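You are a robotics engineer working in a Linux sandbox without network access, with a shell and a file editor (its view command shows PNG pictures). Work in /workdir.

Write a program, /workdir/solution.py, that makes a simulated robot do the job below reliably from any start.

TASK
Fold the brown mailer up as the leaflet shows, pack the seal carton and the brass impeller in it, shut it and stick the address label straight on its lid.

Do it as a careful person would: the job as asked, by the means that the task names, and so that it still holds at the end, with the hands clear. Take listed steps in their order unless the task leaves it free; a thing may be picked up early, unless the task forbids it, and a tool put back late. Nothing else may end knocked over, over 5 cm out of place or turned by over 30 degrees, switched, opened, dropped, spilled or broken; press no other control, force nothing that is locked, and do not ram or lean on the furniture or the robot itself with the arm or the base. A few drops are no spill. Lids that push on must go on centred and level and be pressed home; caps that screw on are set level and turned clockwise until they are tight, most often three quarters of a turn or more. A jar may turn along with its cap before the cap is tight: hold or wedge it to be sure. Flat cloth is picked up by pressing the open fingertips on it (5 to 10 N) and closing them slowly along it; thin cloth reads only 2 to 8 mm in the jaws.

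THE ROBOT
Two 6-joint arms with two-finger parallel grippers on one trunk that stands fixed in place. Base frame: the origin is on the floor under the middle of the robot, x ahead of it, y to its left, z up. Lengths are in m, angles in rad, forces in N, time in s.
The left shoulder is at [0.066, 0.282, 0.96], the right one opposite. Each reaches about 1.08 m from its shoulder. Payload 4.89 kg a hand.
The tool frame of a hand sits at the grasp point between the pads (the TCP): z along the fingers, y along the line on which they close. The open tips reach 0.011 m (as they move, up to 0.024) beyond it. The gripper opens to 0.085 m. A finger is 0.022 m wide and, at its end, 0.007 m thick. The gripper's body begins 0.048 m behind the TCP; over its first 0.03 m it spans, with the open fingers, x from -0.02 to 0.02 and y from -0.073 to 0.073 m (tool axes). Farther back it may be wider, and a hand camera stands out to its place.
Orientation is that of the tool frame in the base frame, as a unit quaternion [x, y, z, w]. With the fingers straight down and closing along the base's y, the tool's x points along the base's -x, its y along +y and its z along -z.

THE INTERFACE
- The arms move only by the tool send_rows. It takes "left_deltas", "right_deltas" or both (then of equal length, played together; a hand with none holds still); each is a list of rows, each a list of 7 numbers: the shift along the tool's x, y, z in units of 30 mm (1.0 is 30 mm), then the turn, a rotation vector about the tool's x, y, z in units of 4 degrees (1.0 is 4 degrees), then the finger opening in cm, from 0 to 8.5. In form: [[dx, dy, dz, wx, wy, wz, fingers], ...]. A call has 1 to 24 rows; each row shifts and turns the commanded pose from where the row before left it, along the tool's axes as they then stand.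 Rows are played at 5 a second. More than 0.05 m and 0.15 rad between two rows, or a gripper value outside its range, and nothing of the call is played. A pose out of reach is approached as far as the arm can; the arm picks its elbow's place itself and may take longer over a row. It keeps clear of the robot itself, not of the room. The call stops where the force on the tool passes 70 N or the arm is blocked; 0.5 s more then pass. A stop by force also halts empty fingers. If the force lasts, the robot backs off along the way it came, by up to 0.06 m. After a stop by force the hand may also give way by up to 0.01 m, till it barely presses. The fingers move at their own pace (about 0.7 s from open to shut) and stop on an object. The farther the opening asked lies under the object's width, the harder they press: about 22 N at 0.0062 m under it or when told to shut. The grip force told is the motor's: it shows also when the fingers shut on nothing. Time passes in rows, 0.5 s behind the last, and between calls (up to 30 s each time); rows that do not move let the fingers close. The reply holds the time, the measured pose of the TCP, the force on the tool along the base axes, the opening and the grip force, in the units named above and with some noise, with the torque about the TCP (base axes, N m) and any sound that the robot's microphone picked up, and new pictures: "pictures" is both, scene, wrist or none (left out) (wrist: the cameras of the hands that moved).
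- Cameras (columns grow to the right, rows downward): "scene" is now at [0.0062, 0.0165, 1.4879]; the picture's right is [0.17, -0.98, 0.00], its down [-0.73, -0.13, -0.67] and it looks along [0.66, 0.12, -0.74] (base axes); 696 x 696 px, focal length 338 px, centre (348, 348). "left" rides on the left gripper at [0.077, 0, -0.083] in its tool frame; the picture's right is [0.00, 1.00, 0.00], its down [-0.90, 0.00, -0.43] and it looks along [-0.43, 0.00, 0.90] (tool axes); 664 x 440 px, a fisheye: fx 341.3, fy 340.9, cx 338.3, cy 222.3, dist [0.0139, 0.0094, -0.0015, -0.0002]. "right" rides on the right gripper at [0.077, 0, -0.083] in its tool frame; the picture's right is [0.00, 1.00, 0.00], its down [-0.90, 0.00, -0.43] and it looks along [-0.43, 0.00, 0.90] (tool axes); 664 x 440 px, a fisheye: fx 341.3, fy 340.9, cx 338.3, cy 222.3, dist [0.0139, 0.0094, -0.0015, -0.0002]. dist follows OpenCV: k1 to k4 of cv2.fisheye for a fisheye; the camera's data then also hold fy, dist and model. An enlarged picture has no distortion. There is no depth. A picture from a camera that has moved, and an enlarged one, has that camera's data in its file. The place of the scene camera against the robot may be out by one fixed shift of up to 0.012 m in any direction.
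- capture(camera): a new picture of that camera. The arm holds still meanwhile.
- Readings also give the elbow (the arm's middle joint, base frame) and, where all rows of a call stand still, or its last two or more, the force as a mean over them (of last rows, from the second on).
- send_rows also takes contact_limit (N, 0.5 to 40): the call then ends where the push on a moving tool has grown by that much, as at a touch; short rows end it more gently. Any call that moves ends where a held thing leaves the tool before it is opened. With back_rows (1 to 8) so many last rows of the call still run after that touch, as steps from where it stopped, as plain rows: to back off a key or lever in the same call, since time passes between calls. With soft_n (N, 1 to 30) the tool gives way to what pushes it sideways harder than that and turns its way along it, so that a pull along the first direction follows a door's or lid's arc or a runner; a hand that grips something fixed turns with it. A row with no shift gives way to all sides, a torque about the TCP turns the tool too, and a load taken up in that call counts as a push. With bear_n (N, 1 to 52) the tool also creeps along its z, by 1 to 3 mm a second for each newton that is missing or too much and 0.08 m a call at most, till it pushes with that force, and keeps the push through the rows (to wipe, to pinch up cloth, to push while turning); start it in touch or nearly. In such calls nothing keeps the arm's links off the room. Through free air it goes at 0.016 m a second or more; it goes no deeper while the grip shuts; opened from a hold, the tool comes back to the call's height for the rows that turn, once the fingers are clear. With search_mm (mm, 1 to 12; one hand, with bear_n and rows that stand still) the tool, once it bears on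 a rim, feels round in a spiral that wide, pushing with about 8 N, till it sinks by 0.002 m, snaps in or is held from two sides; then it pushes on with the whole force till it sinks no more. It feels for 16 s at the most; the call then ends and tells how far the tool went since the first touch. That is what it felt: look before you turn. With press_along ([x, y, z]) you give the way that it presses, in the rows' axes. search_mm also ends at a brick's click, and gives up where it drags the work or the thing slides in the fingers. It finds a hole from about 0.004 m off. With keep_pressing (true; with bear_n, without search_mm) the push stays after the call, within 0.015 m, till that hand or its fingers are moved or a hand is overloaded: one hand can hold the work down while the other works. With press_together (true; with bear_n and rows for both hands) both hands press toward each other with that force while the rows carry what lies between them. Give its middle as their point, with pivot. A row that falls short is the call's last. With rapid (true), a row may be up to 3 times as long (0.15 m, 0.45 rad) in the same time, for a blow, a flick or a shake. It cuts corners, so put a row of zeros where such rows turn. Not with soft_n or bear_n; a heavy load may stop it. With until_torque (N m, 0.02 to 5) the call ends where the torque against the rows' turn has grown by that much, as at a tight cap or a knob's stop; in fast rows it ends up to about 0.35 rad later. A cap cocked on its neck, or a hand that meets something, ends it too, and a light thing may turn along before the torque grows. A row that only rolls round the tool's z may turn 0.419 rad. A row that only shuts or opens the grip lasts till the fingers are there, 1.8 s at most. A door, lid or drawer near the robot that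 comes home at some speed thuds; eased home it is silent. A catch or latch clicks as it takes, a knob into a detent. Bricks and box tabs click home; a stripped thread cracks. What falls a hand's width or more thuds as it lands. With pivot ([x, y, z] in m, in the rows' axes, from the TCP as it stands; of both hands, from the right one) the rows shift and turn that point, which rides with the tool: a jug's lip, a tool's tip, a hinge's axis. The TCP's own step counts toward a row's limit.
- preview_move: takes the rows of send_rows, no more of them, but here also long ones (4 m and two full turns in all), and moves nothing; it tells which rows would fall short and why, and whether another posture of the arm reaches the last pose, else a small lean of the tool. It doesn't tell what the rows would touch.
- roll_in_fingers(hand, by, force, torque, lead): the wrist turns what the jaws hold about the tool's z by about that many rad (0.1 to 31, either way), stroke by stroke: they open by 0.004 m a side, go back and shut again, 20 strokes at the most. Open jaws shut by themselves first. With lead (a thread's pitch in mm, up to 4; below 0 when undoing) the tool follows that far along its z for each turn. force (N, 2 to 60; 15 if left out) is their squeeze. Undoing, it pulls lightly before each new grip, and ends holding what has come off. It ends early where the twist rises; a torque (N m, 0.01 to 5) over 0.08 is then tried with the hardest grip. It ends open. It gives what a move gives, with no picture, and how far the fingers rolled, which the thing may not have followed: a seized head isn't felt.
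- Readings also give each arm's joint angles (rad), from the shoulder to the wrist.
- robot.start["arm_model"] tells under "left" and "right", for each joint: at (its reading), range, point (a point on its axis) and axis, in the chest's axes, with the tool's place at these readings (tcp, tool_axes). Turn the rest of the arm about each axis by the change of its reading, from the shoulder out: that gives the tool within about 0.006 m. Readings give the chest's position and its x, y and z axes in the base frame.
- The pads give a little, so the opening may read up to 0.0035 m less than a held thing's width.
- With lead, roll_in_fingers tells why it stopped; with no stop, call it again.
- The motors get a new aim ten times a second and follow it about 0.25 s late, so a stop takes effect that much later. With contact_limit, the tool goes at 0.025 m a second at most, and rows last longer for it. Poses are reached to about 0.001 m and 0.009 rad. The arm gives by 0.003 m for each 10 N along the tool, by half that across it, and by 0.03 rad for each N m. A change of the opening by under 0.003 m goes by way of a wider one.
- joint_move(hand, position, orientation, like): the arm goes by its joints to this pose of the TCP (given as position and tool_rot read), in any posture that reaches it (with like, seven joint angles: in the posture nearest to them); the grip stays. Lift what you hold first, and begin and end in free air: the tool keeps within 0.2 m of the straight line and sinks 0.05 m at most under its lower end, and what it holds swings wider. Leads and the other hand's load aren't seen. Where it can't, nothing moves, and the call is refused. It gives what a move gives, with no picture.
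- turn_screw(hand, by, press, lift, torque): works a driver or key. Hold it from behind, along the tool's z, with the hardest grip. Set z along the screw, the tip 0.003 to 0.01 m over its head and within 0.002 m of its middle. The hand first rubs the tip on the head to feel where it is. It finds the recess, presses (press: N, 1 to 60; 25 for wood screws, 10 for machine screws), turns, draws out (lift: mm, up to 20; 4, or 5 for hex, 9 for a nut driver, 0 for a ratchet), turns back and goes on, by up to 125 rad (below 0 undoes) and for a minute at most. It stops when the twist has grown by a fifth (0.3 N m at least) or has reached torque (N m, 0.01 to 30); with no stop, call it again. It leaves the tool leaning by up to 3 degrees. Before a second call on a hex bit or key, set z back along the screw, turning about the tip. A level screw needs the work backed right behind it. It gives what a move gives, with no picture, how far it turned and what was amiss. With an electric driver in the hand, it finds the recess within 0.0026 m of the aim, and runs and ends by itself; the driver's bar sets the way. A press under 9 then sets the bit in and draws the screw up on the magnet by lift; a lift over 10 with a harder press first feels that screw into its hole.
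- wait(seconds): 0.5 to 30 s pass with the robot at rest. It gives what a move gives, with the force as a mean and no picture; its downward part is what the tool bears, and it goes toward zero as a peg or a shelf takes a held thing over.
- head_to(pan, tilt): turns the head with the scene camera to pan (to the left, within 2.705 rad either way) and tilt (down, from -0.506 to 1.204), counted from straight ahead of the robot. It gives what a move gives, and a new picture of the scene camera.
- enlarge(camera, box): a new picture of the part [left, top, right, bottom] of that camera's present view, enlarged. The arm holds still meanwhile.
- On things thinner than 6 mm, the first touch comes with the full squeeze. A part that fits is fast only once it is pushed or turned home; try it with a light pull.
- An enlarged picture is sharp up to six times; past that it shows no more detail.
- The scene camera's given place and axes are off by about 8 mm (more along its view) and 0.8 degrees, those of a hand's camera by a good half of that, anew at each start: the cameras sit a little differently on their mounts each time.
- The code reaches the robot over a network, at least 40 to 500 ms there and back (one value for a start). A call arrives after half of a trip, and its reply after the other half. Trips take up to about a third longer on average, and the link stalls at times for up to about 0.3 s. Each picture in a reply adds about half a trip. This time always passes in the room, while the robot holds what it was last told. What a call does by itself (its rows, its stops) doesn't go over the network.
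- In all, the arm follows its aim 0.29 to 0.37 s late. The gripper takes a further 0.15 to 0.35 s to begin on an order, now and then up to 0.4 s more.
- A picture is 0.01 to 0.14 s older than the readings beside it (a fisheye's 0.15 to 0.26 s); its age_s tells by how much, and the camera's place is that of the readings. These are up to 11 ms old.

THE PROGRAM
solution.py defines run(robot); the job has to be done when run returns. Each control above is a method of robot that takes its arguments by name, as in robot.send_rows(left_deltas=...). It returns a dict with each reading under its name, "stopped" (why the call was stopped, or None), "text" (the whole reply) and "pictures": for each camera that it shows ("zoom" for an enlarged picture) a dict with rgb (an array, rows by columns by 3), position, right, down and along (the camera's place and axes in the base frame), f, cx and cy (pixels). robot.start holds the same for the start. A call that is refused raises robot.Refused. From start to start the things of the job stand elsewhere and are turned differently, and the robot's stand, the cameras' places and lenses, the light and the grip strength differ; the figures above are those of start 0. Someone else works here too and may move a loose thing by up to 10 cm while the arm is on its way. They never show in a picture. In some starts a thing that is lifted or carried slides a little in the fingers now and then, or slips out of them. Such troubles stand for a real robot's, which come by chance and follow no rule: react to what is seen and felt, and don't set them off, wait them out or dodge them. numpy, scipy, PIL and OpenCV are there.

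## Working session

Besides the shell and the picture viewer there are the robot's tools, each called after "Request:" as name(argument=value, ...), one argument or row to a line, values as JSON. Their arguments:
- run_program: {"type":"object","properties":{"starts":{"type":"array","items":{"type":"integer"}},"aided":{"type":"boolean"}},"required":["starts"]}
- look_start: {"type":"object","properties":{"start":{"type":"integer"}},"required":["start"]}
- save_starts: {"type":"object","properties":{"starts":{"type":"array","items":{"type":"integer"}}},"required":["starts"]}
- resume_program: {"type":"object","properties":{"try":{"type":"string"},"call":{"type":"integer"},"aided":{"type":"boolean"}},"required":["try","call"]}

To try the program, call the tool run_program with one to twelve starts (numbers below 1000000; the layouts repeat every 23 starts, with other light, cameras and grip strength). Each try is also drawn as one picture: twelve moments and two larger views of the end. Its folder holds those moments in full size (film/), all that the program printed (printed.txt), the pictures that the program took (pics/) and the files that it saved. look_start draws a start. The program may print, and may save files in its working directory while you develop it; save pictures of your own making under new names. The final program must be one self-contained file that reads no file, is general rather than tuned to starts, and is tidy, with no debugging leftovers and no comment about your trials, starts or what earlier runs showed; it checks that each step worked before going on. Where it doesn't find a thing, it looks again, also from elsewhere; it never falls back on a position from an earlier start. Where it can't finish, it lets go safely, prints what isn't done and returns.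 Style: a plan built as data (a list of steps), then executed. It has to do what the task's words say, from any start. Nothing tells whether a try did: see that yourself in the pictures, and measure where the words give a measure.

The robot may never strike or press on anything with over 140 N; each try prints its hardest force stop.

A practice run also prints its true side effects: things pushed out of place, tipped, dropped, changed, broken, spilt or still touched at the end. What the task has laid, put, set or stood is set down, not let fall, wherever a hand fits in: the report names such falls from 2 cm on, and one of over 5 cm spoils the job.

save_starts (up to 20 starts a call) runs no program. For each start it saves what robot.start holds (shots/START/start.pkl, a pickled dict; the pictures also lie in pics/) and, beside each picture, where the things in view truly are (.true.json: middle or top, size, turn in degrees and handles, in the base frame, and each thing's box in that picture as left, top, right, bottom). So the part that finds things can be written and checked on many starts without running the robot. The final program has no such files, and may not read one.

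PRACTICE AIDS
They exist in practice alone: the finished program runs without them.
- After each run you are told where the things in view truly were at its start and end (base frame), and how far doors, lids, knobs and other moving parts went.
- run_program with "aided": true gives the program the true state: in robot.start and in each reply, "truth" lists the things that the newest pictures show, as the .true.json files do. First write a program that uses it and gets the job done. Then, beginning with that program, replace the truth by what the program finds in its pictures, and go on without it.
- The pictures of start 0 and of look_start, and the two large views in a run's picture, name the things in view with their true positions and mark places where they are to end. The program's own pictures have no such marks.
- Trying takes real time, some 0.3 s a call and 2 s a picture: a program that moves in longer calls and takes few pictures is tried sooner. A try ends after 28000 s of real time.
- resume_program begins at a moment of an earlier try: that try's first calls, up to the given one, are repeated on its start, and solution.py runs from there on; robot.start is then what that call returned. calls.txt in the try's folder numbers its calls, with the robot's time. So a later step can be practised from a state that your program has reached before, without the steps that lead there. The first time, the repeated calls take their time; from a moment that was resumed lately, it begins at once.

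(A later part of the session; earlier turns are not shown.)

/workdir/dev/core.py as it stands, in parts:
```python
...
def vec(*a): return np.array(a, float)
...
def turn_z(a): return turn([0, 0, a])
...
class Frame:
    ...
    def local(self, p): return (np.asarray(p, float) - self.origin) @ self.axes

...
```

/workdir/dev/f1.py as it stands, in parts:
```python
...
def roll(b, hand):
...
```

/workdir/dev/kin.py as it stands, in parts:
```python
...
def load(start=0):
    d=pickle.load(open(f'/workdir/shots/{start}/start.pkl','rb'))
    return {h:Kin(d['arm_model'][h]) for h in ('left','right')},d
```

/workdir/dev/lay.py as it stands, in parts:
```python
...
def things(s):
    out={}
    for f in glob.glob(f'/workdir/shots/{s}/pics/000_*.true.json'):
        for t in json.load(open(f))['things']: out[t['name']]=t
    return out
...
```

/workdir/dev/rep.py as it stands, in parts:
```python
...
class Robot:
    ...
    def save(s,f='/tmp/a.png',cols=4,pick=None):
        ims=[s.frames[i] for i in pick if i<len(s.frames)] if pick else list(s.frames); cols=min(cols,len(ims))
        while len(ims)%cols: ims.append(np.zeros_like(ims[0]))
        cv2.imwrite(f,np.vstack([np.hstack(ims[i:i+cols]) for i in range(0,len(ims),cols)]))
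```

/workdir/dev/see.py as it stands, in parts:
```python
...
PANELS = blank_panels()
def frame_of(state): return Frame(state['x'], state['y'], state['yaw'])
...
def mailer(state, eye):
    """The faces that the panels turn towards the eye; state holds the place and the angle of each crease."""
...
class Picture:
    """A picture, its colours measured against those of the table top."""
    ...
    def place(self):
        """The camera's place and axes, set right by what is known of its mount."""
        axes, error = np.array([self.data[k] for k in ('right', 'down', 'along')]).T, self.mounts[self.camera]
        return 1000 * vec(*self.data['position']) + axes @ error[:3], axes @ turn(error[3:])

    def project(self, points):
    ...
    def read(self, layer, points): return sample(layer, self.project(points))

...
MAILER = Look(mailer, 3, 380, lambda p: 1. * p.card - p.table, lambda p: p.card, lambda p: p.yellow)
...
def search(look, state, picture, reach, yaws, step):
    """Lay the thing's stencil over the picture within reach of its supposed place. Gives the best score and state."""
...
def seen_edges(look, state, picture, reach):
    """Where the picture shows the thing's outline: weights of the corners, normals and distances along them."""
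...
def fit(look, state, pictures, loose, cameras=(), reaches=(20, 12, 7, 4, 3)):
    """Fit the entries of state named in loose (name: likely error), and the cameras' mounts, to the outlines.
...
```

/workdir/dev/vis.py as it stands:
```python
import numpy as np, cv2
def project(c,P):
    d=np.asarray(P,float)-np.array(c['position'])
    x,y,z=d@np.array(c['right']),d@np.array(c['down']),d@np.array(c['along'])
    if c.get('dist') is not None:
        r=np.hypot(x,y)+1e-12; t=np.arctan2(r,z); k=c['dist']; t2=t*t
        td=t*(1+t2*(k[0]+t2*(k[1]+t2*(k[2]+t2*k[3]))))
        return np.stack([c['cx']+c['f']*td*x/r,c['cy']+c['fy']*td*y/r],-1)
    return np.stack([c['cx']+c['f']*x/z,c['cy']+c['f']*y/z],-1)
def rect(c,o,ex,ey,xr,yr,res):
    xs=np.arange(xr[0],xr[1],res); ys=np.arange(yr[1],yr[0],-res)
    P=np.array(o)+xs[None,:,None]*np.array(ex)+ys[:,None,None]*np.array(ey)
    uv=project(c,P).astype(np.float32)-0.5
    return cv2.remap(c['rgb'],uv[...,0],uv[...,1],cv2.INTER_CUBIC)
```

Request:
run_program(
  starts=[1,3,9,11,16,18],
  aided=true,
)

```text
start 1: the program ran to its end; ended at 15 s after 15 calls; force stops 0; side effects: none; picture: runs/045_start1/film.png
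truly, at the start (base frame, m): brown mailer middle [0.743, 0.005, 0.741], turned -83.0 degrees; seal carton middle [0.834, -0.328, 0.749], turned -110.0 degrees; brown mailer inside top [0.747, 0.006, 0.743], turned -83.0 degrees; brass impeller middle [0.967, -0.136, 0.749], turned 139.0 degrees; address label middle [0.688, 0.352, 0.815], turned -89.0 degrees; label feeder middle [0.723, 0.353, 0.777], turned -89.0 degrees; brown mailer left inner wall middle [0.72, 0.198, 0.741], turned to 0.0 degrees (shut 90.0, open 0.0); brown mailer left wall top middle [0.724, 0.164, 0.741], turned to 0.0 degrees (shut 90.0, open 0.0); brown mailer left outer wall middle [0.728, 0.129, 0.741], turned to -0.0 degrees (shut 90.0, open 0.0); brown mailer left front ear middle [0.644, 0.109, 0.741], turned to -0.0 degrees (shut 90.0, open 0.0); brown mailer left back ear middle [0.816, 0.13, 0.741], turned to 0.0 degrees (shut 90.0, open 0.0); brown mailer left lid wing middle [0.904, 0.131, 0.741], turned to 0.0 degrees (shut 90.0, open 0.0); brown mailer front wall middle [0.656, -0.006, 0.741], turned to 0.0 degrees (shut 90.0, open 0.0); brown mailer back wall middle [0.831, 0.016, 0.741], turned to -0.0 degrees (shut 90.0, open 0.0); brown mailer right inner wall middle [0.767, -0.188, 0.741], turned to 0.0 degrees (shut 90.0, open 0.0); brown mailer right front ear middle [0.671, -0.12, 0.741], turned to -0.0 degrees (shut 90.0, open 0.0)
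truly, at the end (base frame, m): brown mailer middle [0.743, 0.005, 0.741], turned -83.0 degrees; seal carton middle [0.834, -0.328, 0.749], turned -110.0 degrees; brown mailer inside top [0.747, 0.006, 0.743], turned -83.0 degrees; brass impeller middle [0.967, -0.136, 0.749], turned 139.0 degrees; address label middle [0.688, 0.352, 0.815], turned -89.0 degrees; brown mailer right outer wall middle [0.758, -0.119, 0.741], turned to -0.0 degrees (shut 90.0, open 0.0); brown mailer right wall top middle [0.763, -0.154, 0.741], turned to 0.0 degrees (shut 90.0, open 0.0); brown mailer left wall top middle [0.724, 0.164, 0.741], turned to 0.0 degrees (shut 90.0, open 0.0); brown mailer right back ear middle [0.843, -0.099, 0.741], turned to 0.0 degrees (shut 90.0, open 0.0); brown mailer left back ear middle [0.816, 0.13, 0.741], turned to 0.0 degrees (shut 90.0, open 0.0); brown mailer left inner wall middle [0.72, 0.198, 0.741], turned to 0.0 degrees (shut 90.0, open 0.0); brown mailer right inner wall middle [0.767, -0.188, 0.741], turned to 0.0 degrees (shut 90.0, open 0.0); brown mailer left outer wall middle [0.728, 0.129, 0.741], turned to -0.0 degrees (shut 90.0, open 0.0); brown mailer right front ear middle [0.671, -0.12, 0.741], turned to -0.0 degrees (shut 90.0, open 0.0); brown mailer left lid wing middle [0.904, 0.131, 0.741], turned to 0.0 degrees (shut 90.0, open 0.0); label feeder middle [0.723, 0.353, 0.777], turned -89.0 degrees
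truly, parts that move: brown mailer left inner wall turns from 90 (shut) to 0 (open) degrees: 0 at the start, 0 to 0 on the way, 0 at the end; brown mailer left wall top turns from 90 (shut) to 0 (open) degrees: 0 at the start, 0 to 0 on the way, 0 at the end; brown mailer left outer wall turns from 90 (shut) to 0 (open) degrees: -0 at the start, -0 to -0 on the way, -0 at the end; brown mailer left front ear turns from 90 (shut) to 0 (open) degrees: -0 at the start, -0 to -0 on the way, -0 at the end; brown mailer left back ear turns from 90 (shut) to 0 (open) degrees: 0 at the start, 0 to 0 on the way, 0 at the end; brown mailer left lid wing turns from 90 (shut) to 0 (open) degrees: 0 at the start, 0 to 0 on the way, 0 at the end; brown mailer front wall turns from 90 (shut) to 0 (open) degrees: 0 at the start, 0 to 0 on the way, 0 at the end; brown mailer back wall turns from 90 (shut) to 0 (open) degrees: -0 at the start, -0 to -0 on the way, -0 at the end

start 3: the program ran to its end; ended at 18 s after 15 calls; force stops 0; side effects: none; picture: runs/045_start3/film.png
truly, at the start (base frame, m): brown mailer middle [0.81, 0.042, 0.741], turned 32.0 degrees; seal carton middle [0.847, -0.25, 0.749], turned 97.0 degrees; brown mailer inside top [0.808, 0.045, 0.743], turned 32.0 degrees; brass impeller middle [0.933, -0.304, 0.749], turned -60.0 degrees; address label middle [0.806, 0.379, 0.815], turned -129.0 degrees; brown mailer left lid wing middle [0.628, 0.133, 0.741], turned to 0.0 degrees (shut 90.0, open 0.0); brown mailer tuck flap middle [0.672, 0.259, 0.741], turned to -0.0 degrees (shut 90.0, open 0.0); brown mailer left inner wall middle [0.646, -0.062, 0.741], turned to 0.0 degrees (shut 90.0, open 0.0); brown mailer lid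 middle [0.717, 0.189, 0.741], turned to -0.0 degrees (shut 90.0, open 0.0); brown mailer left front ear middle [0.76, -0.093, 0.741], turned to -0.0 degrees (shut 90.0, open 0.0); brown mailer left wall top middle [0.675, -0.044, 0.741], turned to 0.0 degrees (shut 90.0, open 0.0); brown mailer left back ear middle [0.667, 0.053, 0.741], turned to 0.0 degrees (shut 90.0, open 0.0); scrap tray middle [0.73, -0.52, 0.755], turned -90.0 degrees; brown mailer left outer wall middle [0.705, -0.025, 0.741], turned to -0.0 degrees (shut 90.0, open 0.0); brown mailer back wall middle [0.763, 0.116, 0.741], turned to -0.0 degrees (shut 90.0, open 0.0); brown mailer right lid wing middle [0.805, 0.246, 0.741], turned to 0.0 degrees (shut 90.0, open 0.0)
truly, at the end (base frame, m): brown mailer middle [0.81, 0.042, 0.741], turned 32.0 degrees; seal carton middle [0.847, -0.25, 0.749], turned 97.0 degrees; brown mailer inside top [0.808, 0.045, 0.743], turned 32.0 degrees; brass impeller middle [0.933, -0.304, 0.749], turned -60.0 degrees; address label middle [0.806, 0.379, 0.815], turned -129.0 degrees; brown mailer left front ear middle [0.76, -0.093, 0.741], turned to -0.0 degrees (shut 90.0, open 0.0); brown mailer right lid wing middle [0.805, 0.246, 0.741], turned to 0.0 degrees (shut 90.0, open 0.0); brown mailer lid middle [0.717, 0.189, 0.741], turned to -0.0 degrees (shut 90.0, open 0.0); brown mailer left outer wall middle [0.705, -0.025, 0.741], turned to -0.0 degrees (shut 90.0, open 0.0); brown mailer left wall top middle [0.675, -0.044, 0.741], turned to 0.0 degrees (shut 90.0, open 0.0); brown mailer tuck flap middle [0.672, 0.259, 0.741], turned to -0.0 degrees (shut 90.0, open 0.0); label feeder middle [0.834, 0.357, 0.777], turned -129.0 degrees; brown mailer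 left inner wall middle [0.646, -0.062, 0.741], turned to 0.0 degrees (shut 90.0, open 0.0); brown mailer front wall middle [0.857, -0.032, 0.741], turned to 0.0 degrees (shut 90.0, open 0.0); brown mailer back wall middle [0.763, 0.116, 0.741], turned to -0.0 degrees (shut 90.0, open 0.0); brown mailer right back ear middle [0.861, 0.177, 0.741], turned to 0.0 degrees (shut 90.0, open 0.0)
truly, parts that move: brown mailer left lid wing turns from 90 (shut) to 0 (open) degrees: 0 at the start, 0 to 0 on the way, 0 at the end; brown mailer tuck flap turns from 90 (shut) to 0 (open) degrees: -0 at the start, -0 to -0 on the way, -0 at the end; brown mailer left inner wall turns from 90 (shut) to 0 (open) degrees: 0 at the start, 0 to 0 on the way, 0 at the end; brown mailer lid turns from 90 (shut) to 0 (open) degrees: -0 at the start, -0 to -0 on the way, -0 at the end; brown mailer left front ear turns from 90 (shut) to 0 (open) degrees: -0 at the start, -0 to -0 on the way, -0 at the end; brown mailer left wall top turns from 90 (shut) to 0 (open) degrees: 0 at the start, 0 to 0 on the way, 0 at the end; brown mailer left back ear turns from 90 (shut) to 0 (open) degrees: 0 at the start, 0 to 0 on the way, 0 at the end; brown mailer left outer wall turns from 90 (shut) to 0 (open) degrees: -0 at the start, -0 to -0 on the way, -0 at the end

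start 9: the program ran to its end; ended at 13 s after 15 calls; force stops 0; side effects: none; picture: runs/045_start9/film.png
truly, at the start (base frame, m): brown mailer middle [0.729, 0.074, 0.741], turned -101.0 degrees; seal carton middle [0.762, -0.312, 0.749], turned -167.0 degrees; brown mailer inside top [0.733, 0.073, 0.743], turned -101.0 degrees; brass impeller middle [0.876, -0.177, 0.749], turned 13.0 degrees; address label middle [0.858, 0.358, 0.815], turned -105.0 degrees; brown mailer left front ear middle [0.667, 0.204, 0.741], turned to -0.0 degrees (shut 90.0, open 0.0); brown mailer left inner wall middle [0.768, 0.265, 0.741], turned to 0.0 degrees (shut 90.0, open 0.0); brown mailer left wall top middle [0.761, 0.231, 0.741], turned to 0.0 degrees (shut 90.0, open 0.0); brown mailer left outer wall middle [0.754, 0.197, 0.741], turned to -0.0 degrees (shut 90.0, open 0.0); brown mailer right inner wall middle [0.691, -0.116, 0.741], turned to 0.0 degrees (shut 90.0, open 0.0); brown mailer right wall top middle [0.698, -0.082, 0.741], turned to 0.0 degrees (shut 90.0, open 0.0); brown mailer front wall middle [0.643, 0.092, 0.741], turned to 0.0 degrees (shut 90.0, open 0.0); brown mailer right outer wall middle [0.705, -0.048, 0.741], turned to -0.0 degrees (shut 90.0, open 0.0); label feeder middle [0.892, 0.349, 0.777], turned -105.0 degrees; brown mailer left back ear middle [0.837, 0.17, 0.741], turned to 0.0 degrees (shut 90.0, open 0.0); brown mailer right back ear middle [0.791, -0.056, 0.741], turned to 0.0 degrees (shut 90.0, open 0.0)
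truly, at the end (base frame, m): brown mailer middle [0.729, 0.074, 0.741], turned -101.0 degrees; seal carton middle [0.762, -0.312, 0.749], turned -167.0 degrees; brown mailer inside top [0.733, 0.073, 0.743], turned -101.0 degrees; brass impeller middle [0.876, -0.177, 0.749], turned 13.0 degrees; address label middle [0.858, 0.358, 0.815], turned -105.0 degrees; brown mailer left outer wall middle [0.754, 0.197, 0.741], turned to -0.0 degrees (shut 90.0, open 0.0); brown mailer left wall top middle [0.761, 0.231, 0.741], turned to 0.0 degrees (shut 90.0, open 0.0); brown mailer right back ear middle [0.791, -0.056, 0.741], turned to 0.0 degrees (shut 90.0, open 0.0); brown mailer left inner wall middle [0.768, 0.265, 0.741], turned to 0.0 degrees (shut 90.0, open 0.0); brown mailer left back ear middle [0.837, 0.17, 0.741], turned to 0.0 degrees (shut 90.0, open 0.0); brown mailer right wall top middle [0.698, -0.082, 0.741], turned to 0.0 degrees (shut 90.0, open 0.0); brown mailer right outer wall middle [0.705, -0.048, 0.741], turned to -0.0 degrees (shut 90.0, open 0.0); brown mailer right inner wall middle [0.691, -0.116, 0.741], turned to 0.0 degrees (shut 90.0, open 0.0); brown mailer right lid wing middle [0.88, -0.064, 0.741], turned to 0.0 degrees (shut 90.0, open 0.0); brown mailer left front ear middle [0.667, 0.204, 0.741], turned to -0.0 degrees (shut 90.0, open 0.0); label feeder middle [0.892, 0.349, 0.777], turned -105.0 degrees
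truly, parts that move: brown mailer left front ear turns from 90 (shut) to 0 (open) degrees: -0 at the start, -0 to -0 on the way, -0 at the end; brown mailer left inner wall turns from 90 (shut) to 0 (open) degrees: 0 at the start, 0 to 0 on the way, 0 at the end; brown mailer left wall top turns from 90 (shut) to 0 (open) degrees: 0 at the start, 0 to 0 on the way, 0 at the end; brown mailer left outer wall turns from 90 (shut) to 0 (open) degrees: -0 at the start, -0 to -0 on the way, -0 at the end; brown mailer right inner wall turns from 90 (shut) to 0 (open) degrees: 0 at the start, 0 to 0 on the way, 0 at the end; brown mailer right wall top turns from 90 (shut) to 0 (open) degrees: 0 at the start, 0 to 0 on the way, 0 at the end; brown mailer front wall turns from 90 (shut) to 0 (open) degrees: 0 at the start, 0 to 0 on the way, 0 at the end; brown mailer right outer wall turns from 90 (shut) to 0 (open) degrees: -0 at the start, -0 to -0 on the way, -0 at the end

start 11: the program ran to its end; ended at 12 s after 15 calls; force stops 0; side effects: none; picture: runs/045_start11/film.png
truly, at the start (base frame, m): brown mailer middle [0.725, 0.133, 0.741], turned -55.0 degrees; seal carton middle [0.802, -0.185, 0.749], turned 27.0 degrees; brown mailer inside top [0.728, 0.135, 0.743], turned -55.0 degrees; brass impeller middle [0.66, -0.09, 0.749], turned 131.0 degrees; address label middle [0.823, 0.49, 0.815], turned -95.0 degrees; brown mailer left inner wall middle [0.613, 0.291, 0.741], turned to 0.0 degrees (shut 90.0, open 0.0); brown mailer left back ear middle [0.73, 0.276, 0.741], turned to 0.0 degrees (shut 90.0, open 0.0); brown mailer left wall top middle [0.633, 0.263, 0.741], turned to 0.0 degrees (shut 90.0, open 0.0); label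 feeder middle [0.858, 0.487, 0.777], turned -95.0 degrees; brown mailer left lid wing middle [0.807, 0.319, 0.741], turned to 0.0 degrees (shut 90.0, open 0.0); brown mailer left outer wall middle [0.653, 0.235, 0.741], turned to -0.0 degrees (shut 90.0, open 0.0); brown mailer right front ear middle [0.72, -0.011, 0.741], turned to -0.0 degrees (shut 90.0, open 0.0); brown mailer front wall middle [0.653, 0.082, 0.741], turned to 0.0 degrees (shut 90.0, open 0.0); brown mailer left front ear middle [0.588, 0.177, 0.741], turned to -0.0 degrees (shut 90.0, open 0.0); brown mailer back wall middle [0.797, 0.183, 0.741], turned to -0.0 degrees (shut 90.0, open 0.0); brown mailer lid middle [0.868, 0.233, 0.741], turned to -0.0 degrees (shut 90.0, open 0.0)
truly, at the end (base frame, m): brown mailer middle [0.725, 0.133, 0.741], turned -55.0 degrees; seal carton middle [0.802, -0.185, 0.749], turned 27.0 degrees; brown mailer inside top [0.728, 0.135, 0.743], turned -55.0 degrees; brass impeller middle [0.66, -0.09, 0.749], turned 131.0 degrees; address label middle [0.823, 0.49, 0.815], turned -95.0 degrees; brown mailer right outer wall middle [0.797, 0.03, 0.741], turned to -0.0 degrees (shut 90.0, open 0.0); brown mailer right wall top middle [0.817, 0.002, 0.741], turned to 0.0 degrees (shut 90.0, open 0.0); brown mailer left lid wing middle [0.807, 0.319, 0.741], turned to 0.0 degrees (shut 90.0, open 0.0); brown mailer left back ear middle [0.73, 0.276, 0.741], turned to 0.0 degrees (shut 90.0, open 0.0); brown mailer right front ear middle [0.72, -0.011, 0.741], turned to -0.0 degrees (shut 90.0, open 0.0); brown mailer right inner wall middle [0.836, -0.026, 0.741], turned to 0.0 degrees (shut 90.0, open 0.0); brown mailer lid middle [0.868, 0.233, 0.741], turned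 to -0.0 degrees (shut 90.0, open 0.0); brown mailer right back ear middle [0.862, 0.088, 0.741], turned to 0.0 degrees (shut 90.0, open 0.0); brown mailer back wall middle [0.797, 0.183, 0.741], turned to -0.0 degrees (shut 90.0, open 0.0); brown mailer left outer wall middle [0.653, 0.235, 0.741], turned to -0.0 degrees (shut 90.0, open 0.0); brown mailer front wall middle [0.653, 0.082, 0.741], turned to 0.0 degrees (shut 90.0, open 0.0)
truly, parts that move: brown mailer left inner wall turns from 90 (shut) to 0 (open) degrees: 0 at the start, 0 to 0 on the way, 0 at the end; brown mailer left back ear turns from 90 (shut) to 0 (open) degrees: 0 at the start, 0 to 0 on the way, 0 at the end; brown mailer left wall top turns from 90 (shut) to 0 (open) degrees: 0 at the start, 0 to 0 on the way, 0 at the end; brown mailer left lid wing turns from 90 (shut) to 0 (open) degrees: 0 at the start, 0 to 0 on the way, 0 at the end; brown mailer left outer wall turns from 90 (shut) to 0 (open) degrees: -0 at the start, -0 to -0 on the way, -0 at the end; brown mailer right front ear turns from 90 (shut) to 0 (open) degrees: -0 at the start, -0 to -0 on the way, -0 at the end; brown mailer front wall turns from 90 (shut) to 0 (open) degrees: 0 at the start, 0 to 0 on the way, 0 at the end; brown mailer left front ear turns from 90 (shut) to 0 (open) degrees: -0 at the start, -0 to -0 on the way, -0 at the end

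start 16: the program ran to its end; ended at 13 s after 15 calls; force stops 0; side effects: none; picture: runs/045_start16/film.png
truly, at the start (base frame, m): brown mailer middle [0.796, 0.183, 0.741], turned -87.0 degrees; seal carton middle [0.688, -0.203, 0.749], turned 128.0 degrees; brown mailer inside top [0.8, 0.183, 0.743], turned -87.0 degrees; brass impeller middle [0.876, -0.124, 0.749], turned 170.0 degrees; address label middle [0.878, 0.456, 0.815], turned -121.0 degrees; brown mailer left front ear middle [0.704, 0.294, 0.741], turned to -0.0 degrees (shut 90.0, open 0.0); brown mailer front wall middle [0.708, 0.179, 0.741], turned to 0.0 degrees (shut 90.0, open 0.0); brown mailer left wall top middle [0.788, 0.343, 0.741], turned to 0.0 degrees (shut 90.0, open 0.0); brown mailer left outer wall middle [0.79, 0.308, 0.741], turned to -0.0 degrees (shut 90.0, open 0.0); brown mailer left inner wall middle [0.787, 0.377, 0.741], turned to 0.0 degrees (shut 90.0, open 0.0); brown mailer right inner wall middle [0.804, -0.011, 0.741], turned to 0.0 degrees (shut 90.0, open 0.0); scrap tray middle [0.73, -0.42, 0.755], turned -90.0 degrees; brown mailer right front ear middle [0.714, 0.064, 0.741], turned to -0.0 degrees (shut 90.0, open 0.0); brown mailer right wall top middle [0.803, 0.023, 0.741], turned to 0.0 degrees (shut 90.0, open 0.0); brown mailer right outer wall middle [0.801, 0.058, 0.741], turned to -0.0 degrees (shut 90.0, open 0.0); brown mailer left back ear middle [0.877, 0.302, 0.741], turned to 0.0 degrees (shut 90.0, open 0.0)
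truly, at the end (base frame, m): brown mailer middle [0.796, 0.183, 0.741], turned -87.0 degrees; seal carton middle [0.688, -0.203, 0.749], turned 128.0 degrees; brown mailer inside top [0.8, 0.183, 0.743], turned -87.0 degrees; brass impeller middle [0.876, -0.124, 0.749], turned 170.0 degrees; address label middle [0.878, 0.456, 0.815], turned -121.0 degrees; brown mailer right inner wall middle [0.804, -0.011, 0.741], turned to 0.0 degrees (shut 90.0, open 0.0); brown mailer right wall top middle [0.803, 0.023, 0.741], turned to 0.0 degrees (shut 90.0, open 0.0); brown mailer left outer wall middle [0.79, 0.308, 0.741], turned to -0.0 degrees (shut 90.0, open 0.0); brown mailer left wall top middle [0.788, 0.343, 0.741], turned to 0.0 degrees (shut 90.0, open 0.0); brown mailer right outer wall middle [0.801, 0.058, 0.741], turned to -0.0 degrees (shut 90.0, open 0.0); brown mailer left front ear middle [0.704, 0.294, 0.741], turned to -0.0 degrees (shut 90.0, open 0.0); brown mailer left inner wall middle [0.787, 0.377, 0.741], turned to 0.0 degrees (shut 90.0, open 0.0); brown mailer right front ear middle [0.714, 0.064, 0.741], turned to -0.0 degrees (shut 90.0, open 0.0); brown mailer left back ear middle [0.877, 0.302, 0.741], turned to 0.0 degrees (shut 90.0, open 0.0); brown mailer right back ear middle [0.887, 0.072, 0.741], turned to 0.0 degrees (shut 90.0, open 0.0); brown mailer front wall middle [0.708, 0.179, 0.741], turned to 0.0 degrees (shut 90.0, open 0.0)
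truly, parts that move: brown mailer left front ear turns from 90 (shut) to 0 (open) degrees: -0 at the start, -0 to -0 on the way, -0 at the end; brown mailer front wall turns from 90 (shut) to 0 (open) degrees: 0 at the start, 0 to 0 on the way, 0 at the end; brown mailer left wall top turns from 90 (shut) to 0 (open) degrees: 0 at the start, 0 to 0 on the way, 0 at the end; brown mailer left outer wall turns from 90 (shut) to 0 (open) degrees: -0 at the start, -0 to -0 on the way, -0 at the end; brown mailer left inner wall turns from 90 (shut) to 0 (open) degrees: 0 at the start, 0 to 0 on the way, 0 at the end; brown mailer right inner wall turns from 90 (shut) to 0 (open) degrees: 0 at the start, 0 to 0 on the way, 0 at the end; brown mailer right front ear turns from 90 (shut) to 0 (open) degrees: -0 at the start, -0 to -0 on the way, -0 at the end; brown mailer right wall top turns from 90 (shut) to 0 (open) degrees: 0 at the start, 0 to 0 on the way, 0 at the end

start 18: the program ran to its end; ended at 15 s after 15 calls; force stops 0; side effects: none; picture: runs/045_start18/film.png
truly, at the start (base frame, m): brown mailer middle [0.758, 0.025, 0.741], turned -73.0 degrees; seal carton middle [0.719, -0.257, 0.749], turned 97.0 degrees; brown mailer inside top [0.761, 0.026, 0.743], turned -73.0 degrees; brass impeller middle [0.966, -0.206, 0.749], turned 147.0 degrees; address label middle [0.962, 0.306, 0.815], turned -106.0 degrees; brown mailer left inner wall middle [0.702, 0.211, 0.741], turned to 0.0 degrees (shut 90.0, open 0.0); brown mailer left wall top middle [0.712, 0.178, 0.741], turned to 0.0 degrees (shut 90.0, open 0.0); brown mailer left outer wall middle [0.722, 0.145, 0.741], turned to -0.0 degrees (shut 90.0, open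 0.0); brown mailer left front ear middle [0.642, 0.11, 0.741], turned to -0.0 degrees (shut 90.0, open 0.0); brown mailer left back ear middle [0.808, 0.16, 0.741], turned to 0.0 degrees (shut 90.0, open 0.0); brown mailer right front ear middle [0.708, -0.11, 0.741], turned to -0.0 degrees (shut 90.0, open 0.0); brown mailer right inner wall middle [0.813, -0.161, 0.741], turned to 0.0 degrees (shut 90.0, open 0.0); brown mailer right wall top middle [0.804, -0.128, 0.741], turned to 0.0 degrees (shut 90.0, open 0.0); brown mailer left lid wing middle [0.895, 0.176, 0.741], turned to 0.0 degrees (shut 90.0, open 0.0); brown mailer right outer wall middle [0.794, -0.095, 0.741], turned to -0.0 degrees (shut 90.0, open 0.0); brown mailer front wall middle [0.674, 0.0, 0.741], turned to 0.0 degrees (shut 90.0, open 0.0)
truly, at the end (base frame, m): brown mailer middle [0.758, 0.025, 0.741], turned -73.0 degrees; seal carton middle [0.719, -0.257, 0.749], turned 97.0 degrees; brown mailer inside top [0.761, 0.026, 0.743], turned -73.0 degrees; brass impeller middle [0.966, -0.206, 0.749], turned 147.0 degrees; address label middle [0.962, 0.306, 0.815], turned -106.0 degrees; brown mailer right outer wall middle [0.794, -0.095, 0.741], turned to -0.0 degrees (shut 90.0, open 0.0); brown mailer right wall top middle [0.804, -0.128, 0.741], turned to 0.0 degrees (shut 90.0, open 0.0); brown mailer left back ear middle [0.808, 0.16, 0.741], turned to 0.0 degrees (shut 90.0, open 0.0); brown mailer right inner wall middle [0.813, -0.161, 0.741], turned to 0.0 degrees (shut 90.0, open 0.0); brown mailer right front ear middle [0.708, -0.11, 0.741], turned to -0.0 degrees (shut 90.0, open 0.0); brown mailer left wall top middle [0.712, 0.178, 0.741], turned to 0.0 degrees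 (shut 90.0, open 0.0); brown mailer left outer wall middle [0.722, 0.145, 0.741], turned to -0.0 degrees (shut 90.0, open 0.0); brown mailer left inner wall middle [0.702, 0.211, 0.741], turned to 0.0 degrees (shut 90.0, open 0.0); brown mailer right back ear middle [0.874, -0.06, 0.741], turned to 0.0 degrees (shut 90.0, open 0.0); brown mailer left lid wing middle [0.895, 0.176, 0.741], turned to 0.0 degrees (shut 90.0, open 0.0); brown mailer front wall middle [0.674, 0.0, 0.741], turned to 0.0 degrees (shut 90.0, open 0.0)
truly, parts that move: brown mailer left inner wall turns from 90 (shut) to 0 (open) degrees: 0 at the start, 0 to 0 on the way, 0 at the end; brown mailer left wall top turns from 90 (shut) to 0 (open) degrees: 0 at the start, 0 to 0 on the way, 0 at the end; brown mailer left outer wall turns from 90 (shut) to 0 (open) degrees: -0 at the start, -0 to -0 on the way, -0 at the end; brown mailer left front ear turns from 90 (shut) to 0 (open) degrees: -0 at the start, -0 to -0 on the way, -0 at the end; brown mailer left back ear turns from 90 (shut) to 0 (open) degrees: 0 at the start, 0 to 0 on the way, 0 at the end; brown mailer right front ear turns from 90 (shut) to 0 (open) degrees: -0 at the start, -0 to -0 on the way, -0 at the end; brown mailer right inner wall turns from 90 (shut) to 0 (open) degrees: 0 at the start, 0 to 0 on the way, 0 at the end; brown mailer right wall top turns from 90 (shut) to 0 (open) degrees: 0 at the start, 0 to 0 on the way, 0 at the end
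```

```bash
cd /workdir; ls runs/045_start1/pics | head -8 | tr '\n' ' '; cat > dev/off.py <<'E'
import pickle,sys,time,glob,json,os
sys.path.insert(0,'/workdir/dev')
from lay import things
exec(open('/workdir/dev/core.py').read()+open('/workdir/dev/see.py').read())
np.set_printoptions(precision=1,suppress=True,linewidth=200)
def loadpics(d,M=None,C=None):
    M=M or {c:np.zeros(6) for c in ('scene','left','right')}; C={} if C is None else C; out={}
    for f in sorted(glob.glob(d+'/pics/*.png')):
        n=os.path.basename(f)[:-4]; j=json.load(open(f[:-4]+'.json')); j['rgb']=cv2.imread(f)[:,:,::-1]
        c=n.split('_')[1]; out[n]=Picture(j,'scene' if c=='zoom' else c,M,C)
    return out,M,C
def overlay(look,st,p,edges=True):
    im=np.ascontiguousarray(p.data['rgb'][:,:,::-1])
    for f in look.shape(st,p.place()[0]):
        rim=np.linspace(f,np.roll(f,-1,0),4,endpoint=False,axis=1).reshape(-1,3)
        cv2.polylines(im,[np.round(p.project(rim)*8).astype(np.int32)],True,(0,255,255),1,cv2.LINE_AA,3)
    if edges and look.inside:
        mix,n,seen,_=seen_edges(look,st,p,4); P=p.project(mix@np.vstack(look.shape(st,p.place()[0]))); r=seen-(P*n).sum(1)
        for q,k in zip(P+n*r[:,None],r): cv2.circle(im,tuple(np.round(q).astype(int)),2,(255,0,0) if abs(k)<1.5 else (0,0,255),-1)
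    return im
E
cat > dev/tv3.py <<'E'
exec(open('/workdir/dev/off.py').read())
for s in (1,3,9,11,16,18):
    P,M,C=loadpics('runs/045_start%d'%s); t=things(s)['brown mailer']; t0=time.time()
    sc,st=search(MAILER,dict(x=800,y=60,yaw=0),[p for n,p in P.items() if 'scene' in n][0],300,range(-180,180,6),6)
    ps=[p for n,p in P.items() if 'scene' not in n and not n.startswith('000')]
    st,q=fit(MAILER,st,ps,dict(x=30,y=30,yaw=10),cameras=list(M),reaches=(30,20,12,7,4,3))
    print(s,vec(st['x']-1000*t['centre'][0],st['y']-1000*t['centre'][1],(st['yaw']-t['yaw']-90+180)%360-180),np.round(100*np.array(q)),*M.values(),'%.1fs'%(time.time()-t0))
    if s==11:
        ims=[cv2.resize(overlay(MAILER,st,p),None,fx=.7,fy=.7) for p in ps]; H=max(i.shape[0] for i in ims)
        rows=[np.hstack([cv2.resize(i,(i.shape[1]*308//i.shape[0],308)) for i in ims[k:k+3]]) for k in (0,3,6)]
        cv2.imwrite('/tmp/a.png',np.vstack(rows))
E
python3 dev/tv3.py
```

```text
000_left.json 000_left.png 000_right.json 000_right.png 000_scene.json 000_scene.png 002_left.json 002_left.png 1 [-0.5 -0.4 -0. ] [51. 57. 87. 90. 92. 87. 89. 82. 87.] [-1.6 -3.9 24.  -1.1  0.6  0.2] [ 4.6 -1.8 -7.3  0.1  0.4  0. ] [ 1.2 -2.3 -0.2  0.3 -0.1 -0.2] 6.8s
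3 [ 0.5 -0.2  0.5] [61. 43. 93. 93. 86. 92. 78. 90. 92.] [-5.  -7.8 30.7  0.6 -0.2 -0.5] [-2.2 -1.  -0.6 -0.3 -0.   0.3] [ 5.6 -2.7  8.5  0.2  0.3  0.1] 6.4s
9 [ 1.6 -0.5 -0.5] [51. 54. 88. 95. 90. 88. 82. 82. 88.] [-3.6  5.4 30.6  0.2  0.1  1.1] [ 2.3 -0.   5.1  0.1  0.3  0.5] [ 1.7 -2.9  4.2 -0.2 -0.2 -0.4] 6.7s
11 [-1.  1.  0.] [59. 37. 95. 86. 82. 94. 95. 62. 94.] [10.3 13.4 27.5  0.3 -0.3  0. ] [ 2.8  2.  -2.4 -0.1  0.2  0.1] [ 0.5 -1.2 -5.5  0.1  0.3  0.4] 6.6s
16 [ 0.6 -1.5 -0.5] [55. 57. 92. 75. 90. 92. 66. 91. 92.] [-7.9 -6.   1.9  0.1 -0.1  0.3] [-1.3 -2.1  5.3 -0.1 -0.1  0.5] [ 3.4  0.4  3.6  0.3 -0.   0.4] 4.5s
18 [-1.4  1.1 -0.2] [65. 39. 92. 90. 82. 92. 92. 55. 91.] [ 5.9 11.1  8.1 -0.6 -0.1 -0.5] [ 0.9 -5.4  7.8  0.4  0.2  0.2] [ 4.5  0.7  4.4 -0.1 -0.  -0.3] 6.1s
```

View /tmp/a.png

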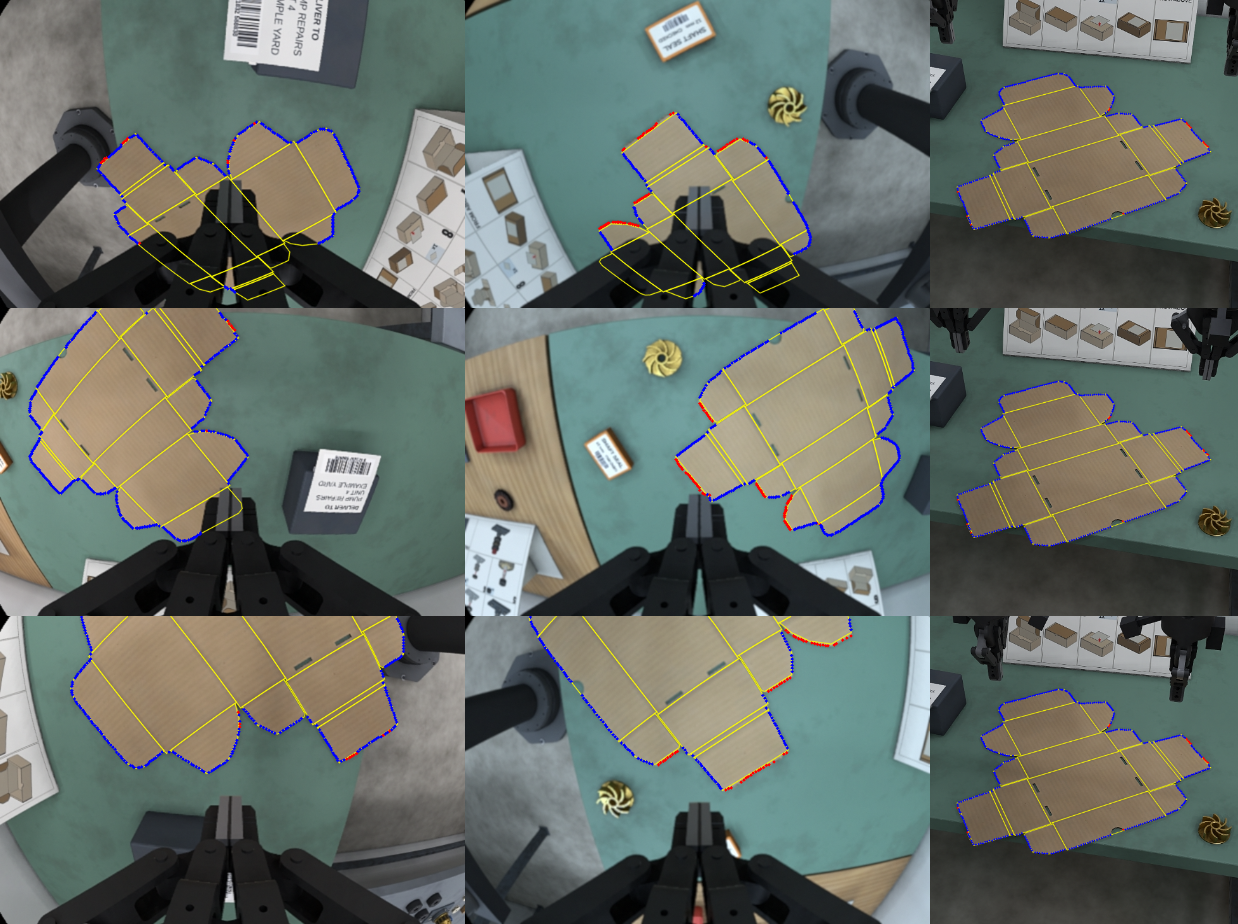

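```bash
cd /workdir; cat >> dev/off.py <<'E'
def fine_truth(T):
    "pose of a flat blank from all its panels' centres"
    C={'':(0,0),' front wall':(0,-87.95),' back wall':(0,87.95),' lid':(0,174.2),' tuck flap':(0,256.5)}
    for n,s in (('right',1),('left',-1)):
        for k,(x,y) in {'front ear':(115.8,-88),'back ear':(115.8,88),'lid wing':(108,172),'outer wall':(124.75,0),'wall top':(159.75,0),'inner wall':(194.7,0)}.items(): C[f' {n} {k}']=(s*x,y)
    A=np.array([C[k] for k in C if 'brown mailer'+k in T]); B=np.array([T['brown mailer'+k]['centre'][:2] for k in C if 'brown mailer'+k in T])*1000
    a,b=A-A.mean(0),B-B.mean(0); th=np.degrees(np.arctan2((a[:,0]*b[:,1]-a[:,1]*b[:,0]).sum(),(a*b).sum())); R=turn_z(th)[:2,:2]
    return vec(*(B.mean(0)-R@A.mean(0)),th+90),np.abs(b-a@R.T).max()
E
cat > dev/tv4.py <<'E'
exec(open('/workdir/dev/off.py').read())
import collections
R=collections.defaultdict(list); data=[]
for s in (1,3,9,11,16,18):
    P,M,C=loadpics('runs/045_start%d'%s); t,res=fine_truth(things(s))
    st=dict(x=t[0],y=t[1],yaw=t[2])
    ps=[p for n,p in P.items() if 'scene' not in n and not n.startswith('000')]
    st,q=fit(MAILER,st,ps,dict(x=30,y=30,yaw=10),cameras=list(M),reaches=(30,20,12,7,4,3))
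    print(s,'%.1f'%res,(vec(st['x'],st['y'],st['yaw'])-t).round(2),np.round(100*np.array(q)))
    F=frame_of(st)
    for p in ps:
        mix,n,seen,_=seen_edges(MAILER,st,p,6); W=mix@np.vstack(mailer(st,p.place()[0])); px=p.project(W); r=seen-(px*n).sum(1)
        J=np.stack([((p.project(W+F.axes[:,k])-px)*n).sum(1) for k in (0,1)],1); g=np.linalg.norm(J,axis=1); L=F.local(W); N=J/g[:,None]
        view=F.local(p.place()[0])-L; tan=(view[:,:2]*N).sum(1)/view[:,2]
        data+=list(np.c_[L[:,:2],N,r/g,tan,np.full(len(r),p.camera=='scene')])
D=np.array(data); np.save('/tmp/D.npy',D)
import matplotlib; matplotlib.use('Agg'); import matplotlib.pyplot as plt
fig,ax=plt.subplots(1,2,figsize=(14,8))
for n,(par,o,_,_) in PANELS.items(): o=np.array(o); ax[0].fill(*o.T,fill=False,lw=.5)
k=D[:,5]<0; Q=D[k,:2]+D[k,2:4]*D[k,4:5]; ax[0].plot(abs(Q[:,0]),Q[:,1],'.',ms=1); ax[0].set_xlim(-5,235); ax[0].set_aspect(1)
for k,c in ((abs(D[:,2])>0.95,'r'),(abs(D[:,3])>0.95,'b')): ax[1].plot(D[k,5],D[k,4],c+'.',ms=1)
ax[1].set_ylim(-4,5); ax[1].grid(); plt.tight_layout(); plt.savefig('/tmp/a.png')
E
python3 dev/tv4.py
```

```text
1 2.3 [-1.2 -0.3  0.1] [51. 56. 87. 90. 93. 87. 88. 83. 87.]
3 3.6 [ 0.4 -1.  -0.2] [60. 43. 93. 93. 87. 93. 78. 90. 92.]
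9 1.5 [ 1.5 -0.7 -0.1] [52. 54. 88. 95. 90. 87. 82. 80. 88.]
11 2.7 [-1.3  1.5  0. ] [57. 38. 95. 85. 81. 95. 95. 62. 94.]
16 1.4 [ 0.9 -1.4 -0.1] [55. 57. 92. 75. 90. 92. 66. 90. 92.]
18 2.6 [-1.7  1.3  0.2] [65. 39. 91. 90. 82. 91. 92. 54. 91.]Traceback (most recent call last):
  File "/workdir/dev/tv4.py", line 17, in <module>
    import matplotlib; matplotlib.use('Agg'); import matplotlib.pyplot as plt
    ^^^^^^^^^^^^^^^^^
ModuleNotFoundError: No module named 'matplotlib'
```

View /tmp/a.png

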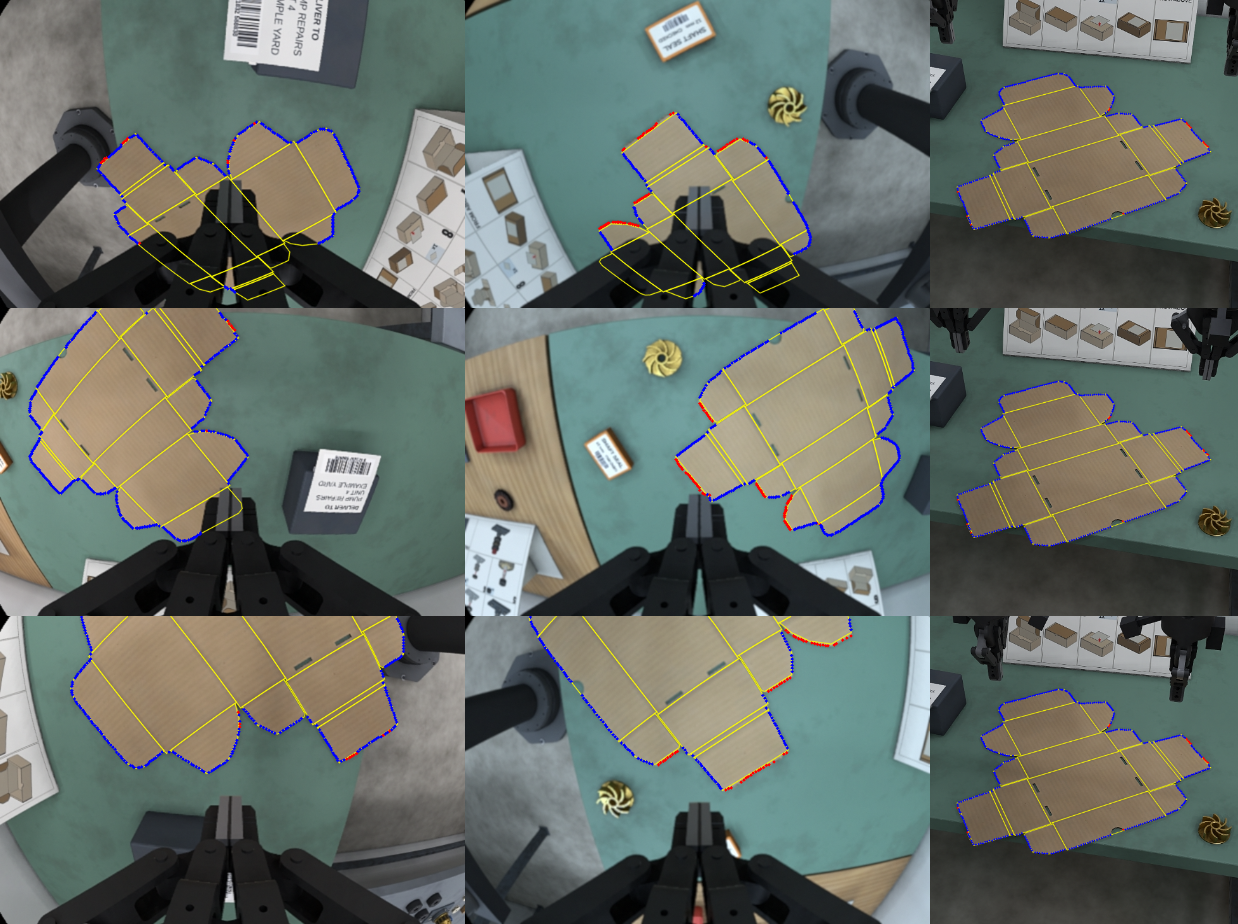

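```bash
cd /workdir; python3 - <<'E'
exec(open('/workdir/dev/off.py').read())
D=np.load('/tmp/D.npy')
for nm,k in (('x-edges',abs(D[:,2])>0.95),('y-edges',abs(D[:,3])>0.95)):
  for sc in (0,1):
    print(nm,sc,[ '%.1f:%.1f'%(a,np.median(D[m,4])) for a in np.arange(-1.2,1.3,0.3) if (m:=k&(D[:,6]==sc)&(abs(D[:,5]-a)<0.15)).sum()>20])
k=D[:,5]<0.1
for n,(par,o,_,_) in PANELS.items():
    if 'left' in n: continue
    o=np.array(o); out=[]
    for a,b in zip(o,np.roll(o,-1,0)):
        Q=D[:,:2].copy()
        if 'right' in n: Q[:,0]=abs(Q[:,0])
        t=(Q-a)@(b-a)/((b-a)@(b-a)); d=np.linalg.norm(Q-a-t[:,None]*(b-a),axis=1); m=k&(d<0.2)&(t>0)&(t<1)
        if m.sum()>20: out.append('%s-%s:'%(a,b)+','.join('%.1f'%np.median(D[q,4]) for j in range(5) if (q:=m&(t>j/5)&(t<=j/5+.2)).sum()))
    print(n,*out)
for s in (1,3,9,11,16,18):
    T={k:v for k,v in things(s).items() if not any(w in k for w in ('ear','wing','inner','tuck'))}; print(fine_truth(T),fine_truth(things(s))[0])
E
```

```text
x-edges 0 ['-1.2:0.4', '-0.9:0.5', '-0.6:0.6', '-0.3:1.2', '0.0:1.1', '0.3:1.4', '0.6:1.3', '0.9:1.4']
x-edges 1 ['-1.2:0.3', '-0.9:0.8', '-0.6:0.2', '-0.3:0.2', '0.0:0.2', '0.3:0.2', '0.6:0.4', '0.9:0.1']
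y-edges 0 ['-1.2:0.5', '-0.9:0.4', '-0.6:-0.1', '-0.3:-0.1', '0.0:-0.1', '0.3:0.0', '0.6:0.1']
y-edges 1 ['-1.2:0.1', '-0.9:-0.0', '-0.6:-0.0', '0.3:0.5', '0.6:-0.1', '0.9:-0.0']
floor
front [ -89.9 -119.4]-[  89.9 -119.4]:-0.1,-0.1,-0.3,-0.1,-0.1
back
lid [ 81.8 119.4]-[ 81.8 229. ]:-10.0,0.9 [ 81.8 229. ]-[-81.8 229. ]:-0.2,-0.2 [-81.8 229. ]-[-81.8 119.4]:0.7
tuck [ 77 229]-[ 77 268]:0.3,0.2,0.2,0.3,-0.0 [ 77 268]-[ 72 279]:-0.4,-0.4,-0.8 [ 72 279]-[ 61 284]:-0.6,-0.1,0.1 [ 61 284]-[-61 284]:0.7,0.8,0.9,0.8,0.7 [-61 284]-[-72 279]:-0.1,-0.4,-0.9 [-72 279]-[-77 268]:-0.9,-0.5,-0.4 [-77 268]-[-77 229]:-0.1,0.1,0.1,0.1,0.2
right front ear [141.7 -62. ]-[ 141.7 -101. ]:0.2,0.3,0.2,0.2,0.2 [ 141.7 -101. ]-[ 119. -115.]:0.3,0.2,-0.0,-0.2,-0.3 [ 119. -115.]-[  89.9 -117. ]:0.2,0.3,0.3,0.3,0.5
right back ear [141.7  62. ]-[141.7 101. ]:0.1,0.2,0.2,0.2,0.1 [141.7 101. ]-[119. 115.]:0.2,0.1,-0.1,-0.4,-0.5 [119. 115.]-[ 89.9 117. ]:0.1,0.2,0.2,0.1,0.2
right wing [ 81.8 121.5]-[ 99. 128.]:1.6,1.2,1.7,1.5 [ 99. 128.]-[118. 143.]:1.7,1.7,1.6,1.2,0.7 [118. 143.]-[134.3 168. ]:0.4,1.1,1.3,1.4,1.3 [134.3 168. ]-[134.3 204. ]:1.1,1.2,1.3,1.2,1.1 [134.3 204. ]-[ 81.8 222. ]:-0.5,-0.4,-0.2,-0.1,-0.1 [ 81.8 222. ]-[ 81.8 121.5]:1.0,-10.0
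right outer [ 93.2 -57.8]-[156.3 -57.8]:-0.5,0.2 [156.3  57.8]-[93.2 57.8]:0.1
right top [156.3 -54.5]-[163.2 -54.5]:-0.7 [163.2  54.5]-[156.3  54.5]:-1.0
right inner [163.2 -54. ]-[223.3 -51. ]:-0.3,-0.2,-0.2,-0.2,-0.2 [223.3 -51. ]-[223.3  51. ]:1.9,1.6,-0.0,1.8,1.6 [223.3  51. ]-[163.2  54. ]:-0.2,-0.2,-0.3,-0.2,-0.4
(array([743.4,   5.1,   7. ]), np.float64(0.3799989296121966)) [743.7   4.8   6.8]
(array([810.1,  41.8, 122.4]), np.float64(0.24145479793173763)) [810.2  42.8 122.6]
(array([729.4,  74.4, -11.4]), np.float64(0.4447084066658604)) [729.2  74.3 -11.4]
(array([725. , 132.7,  35.1]), np.float64(0.48378886529638976)) [725.4 132.5  35. ]
(array([795.6, 183. ,   2.6]), np.float64(0.42075710367168995)) [795.7 182.9   2.6]
(array([758. ,  25. ,  16.7]), np.float64(0.5658596038814352)) [758.3  24.8  16.5]
```

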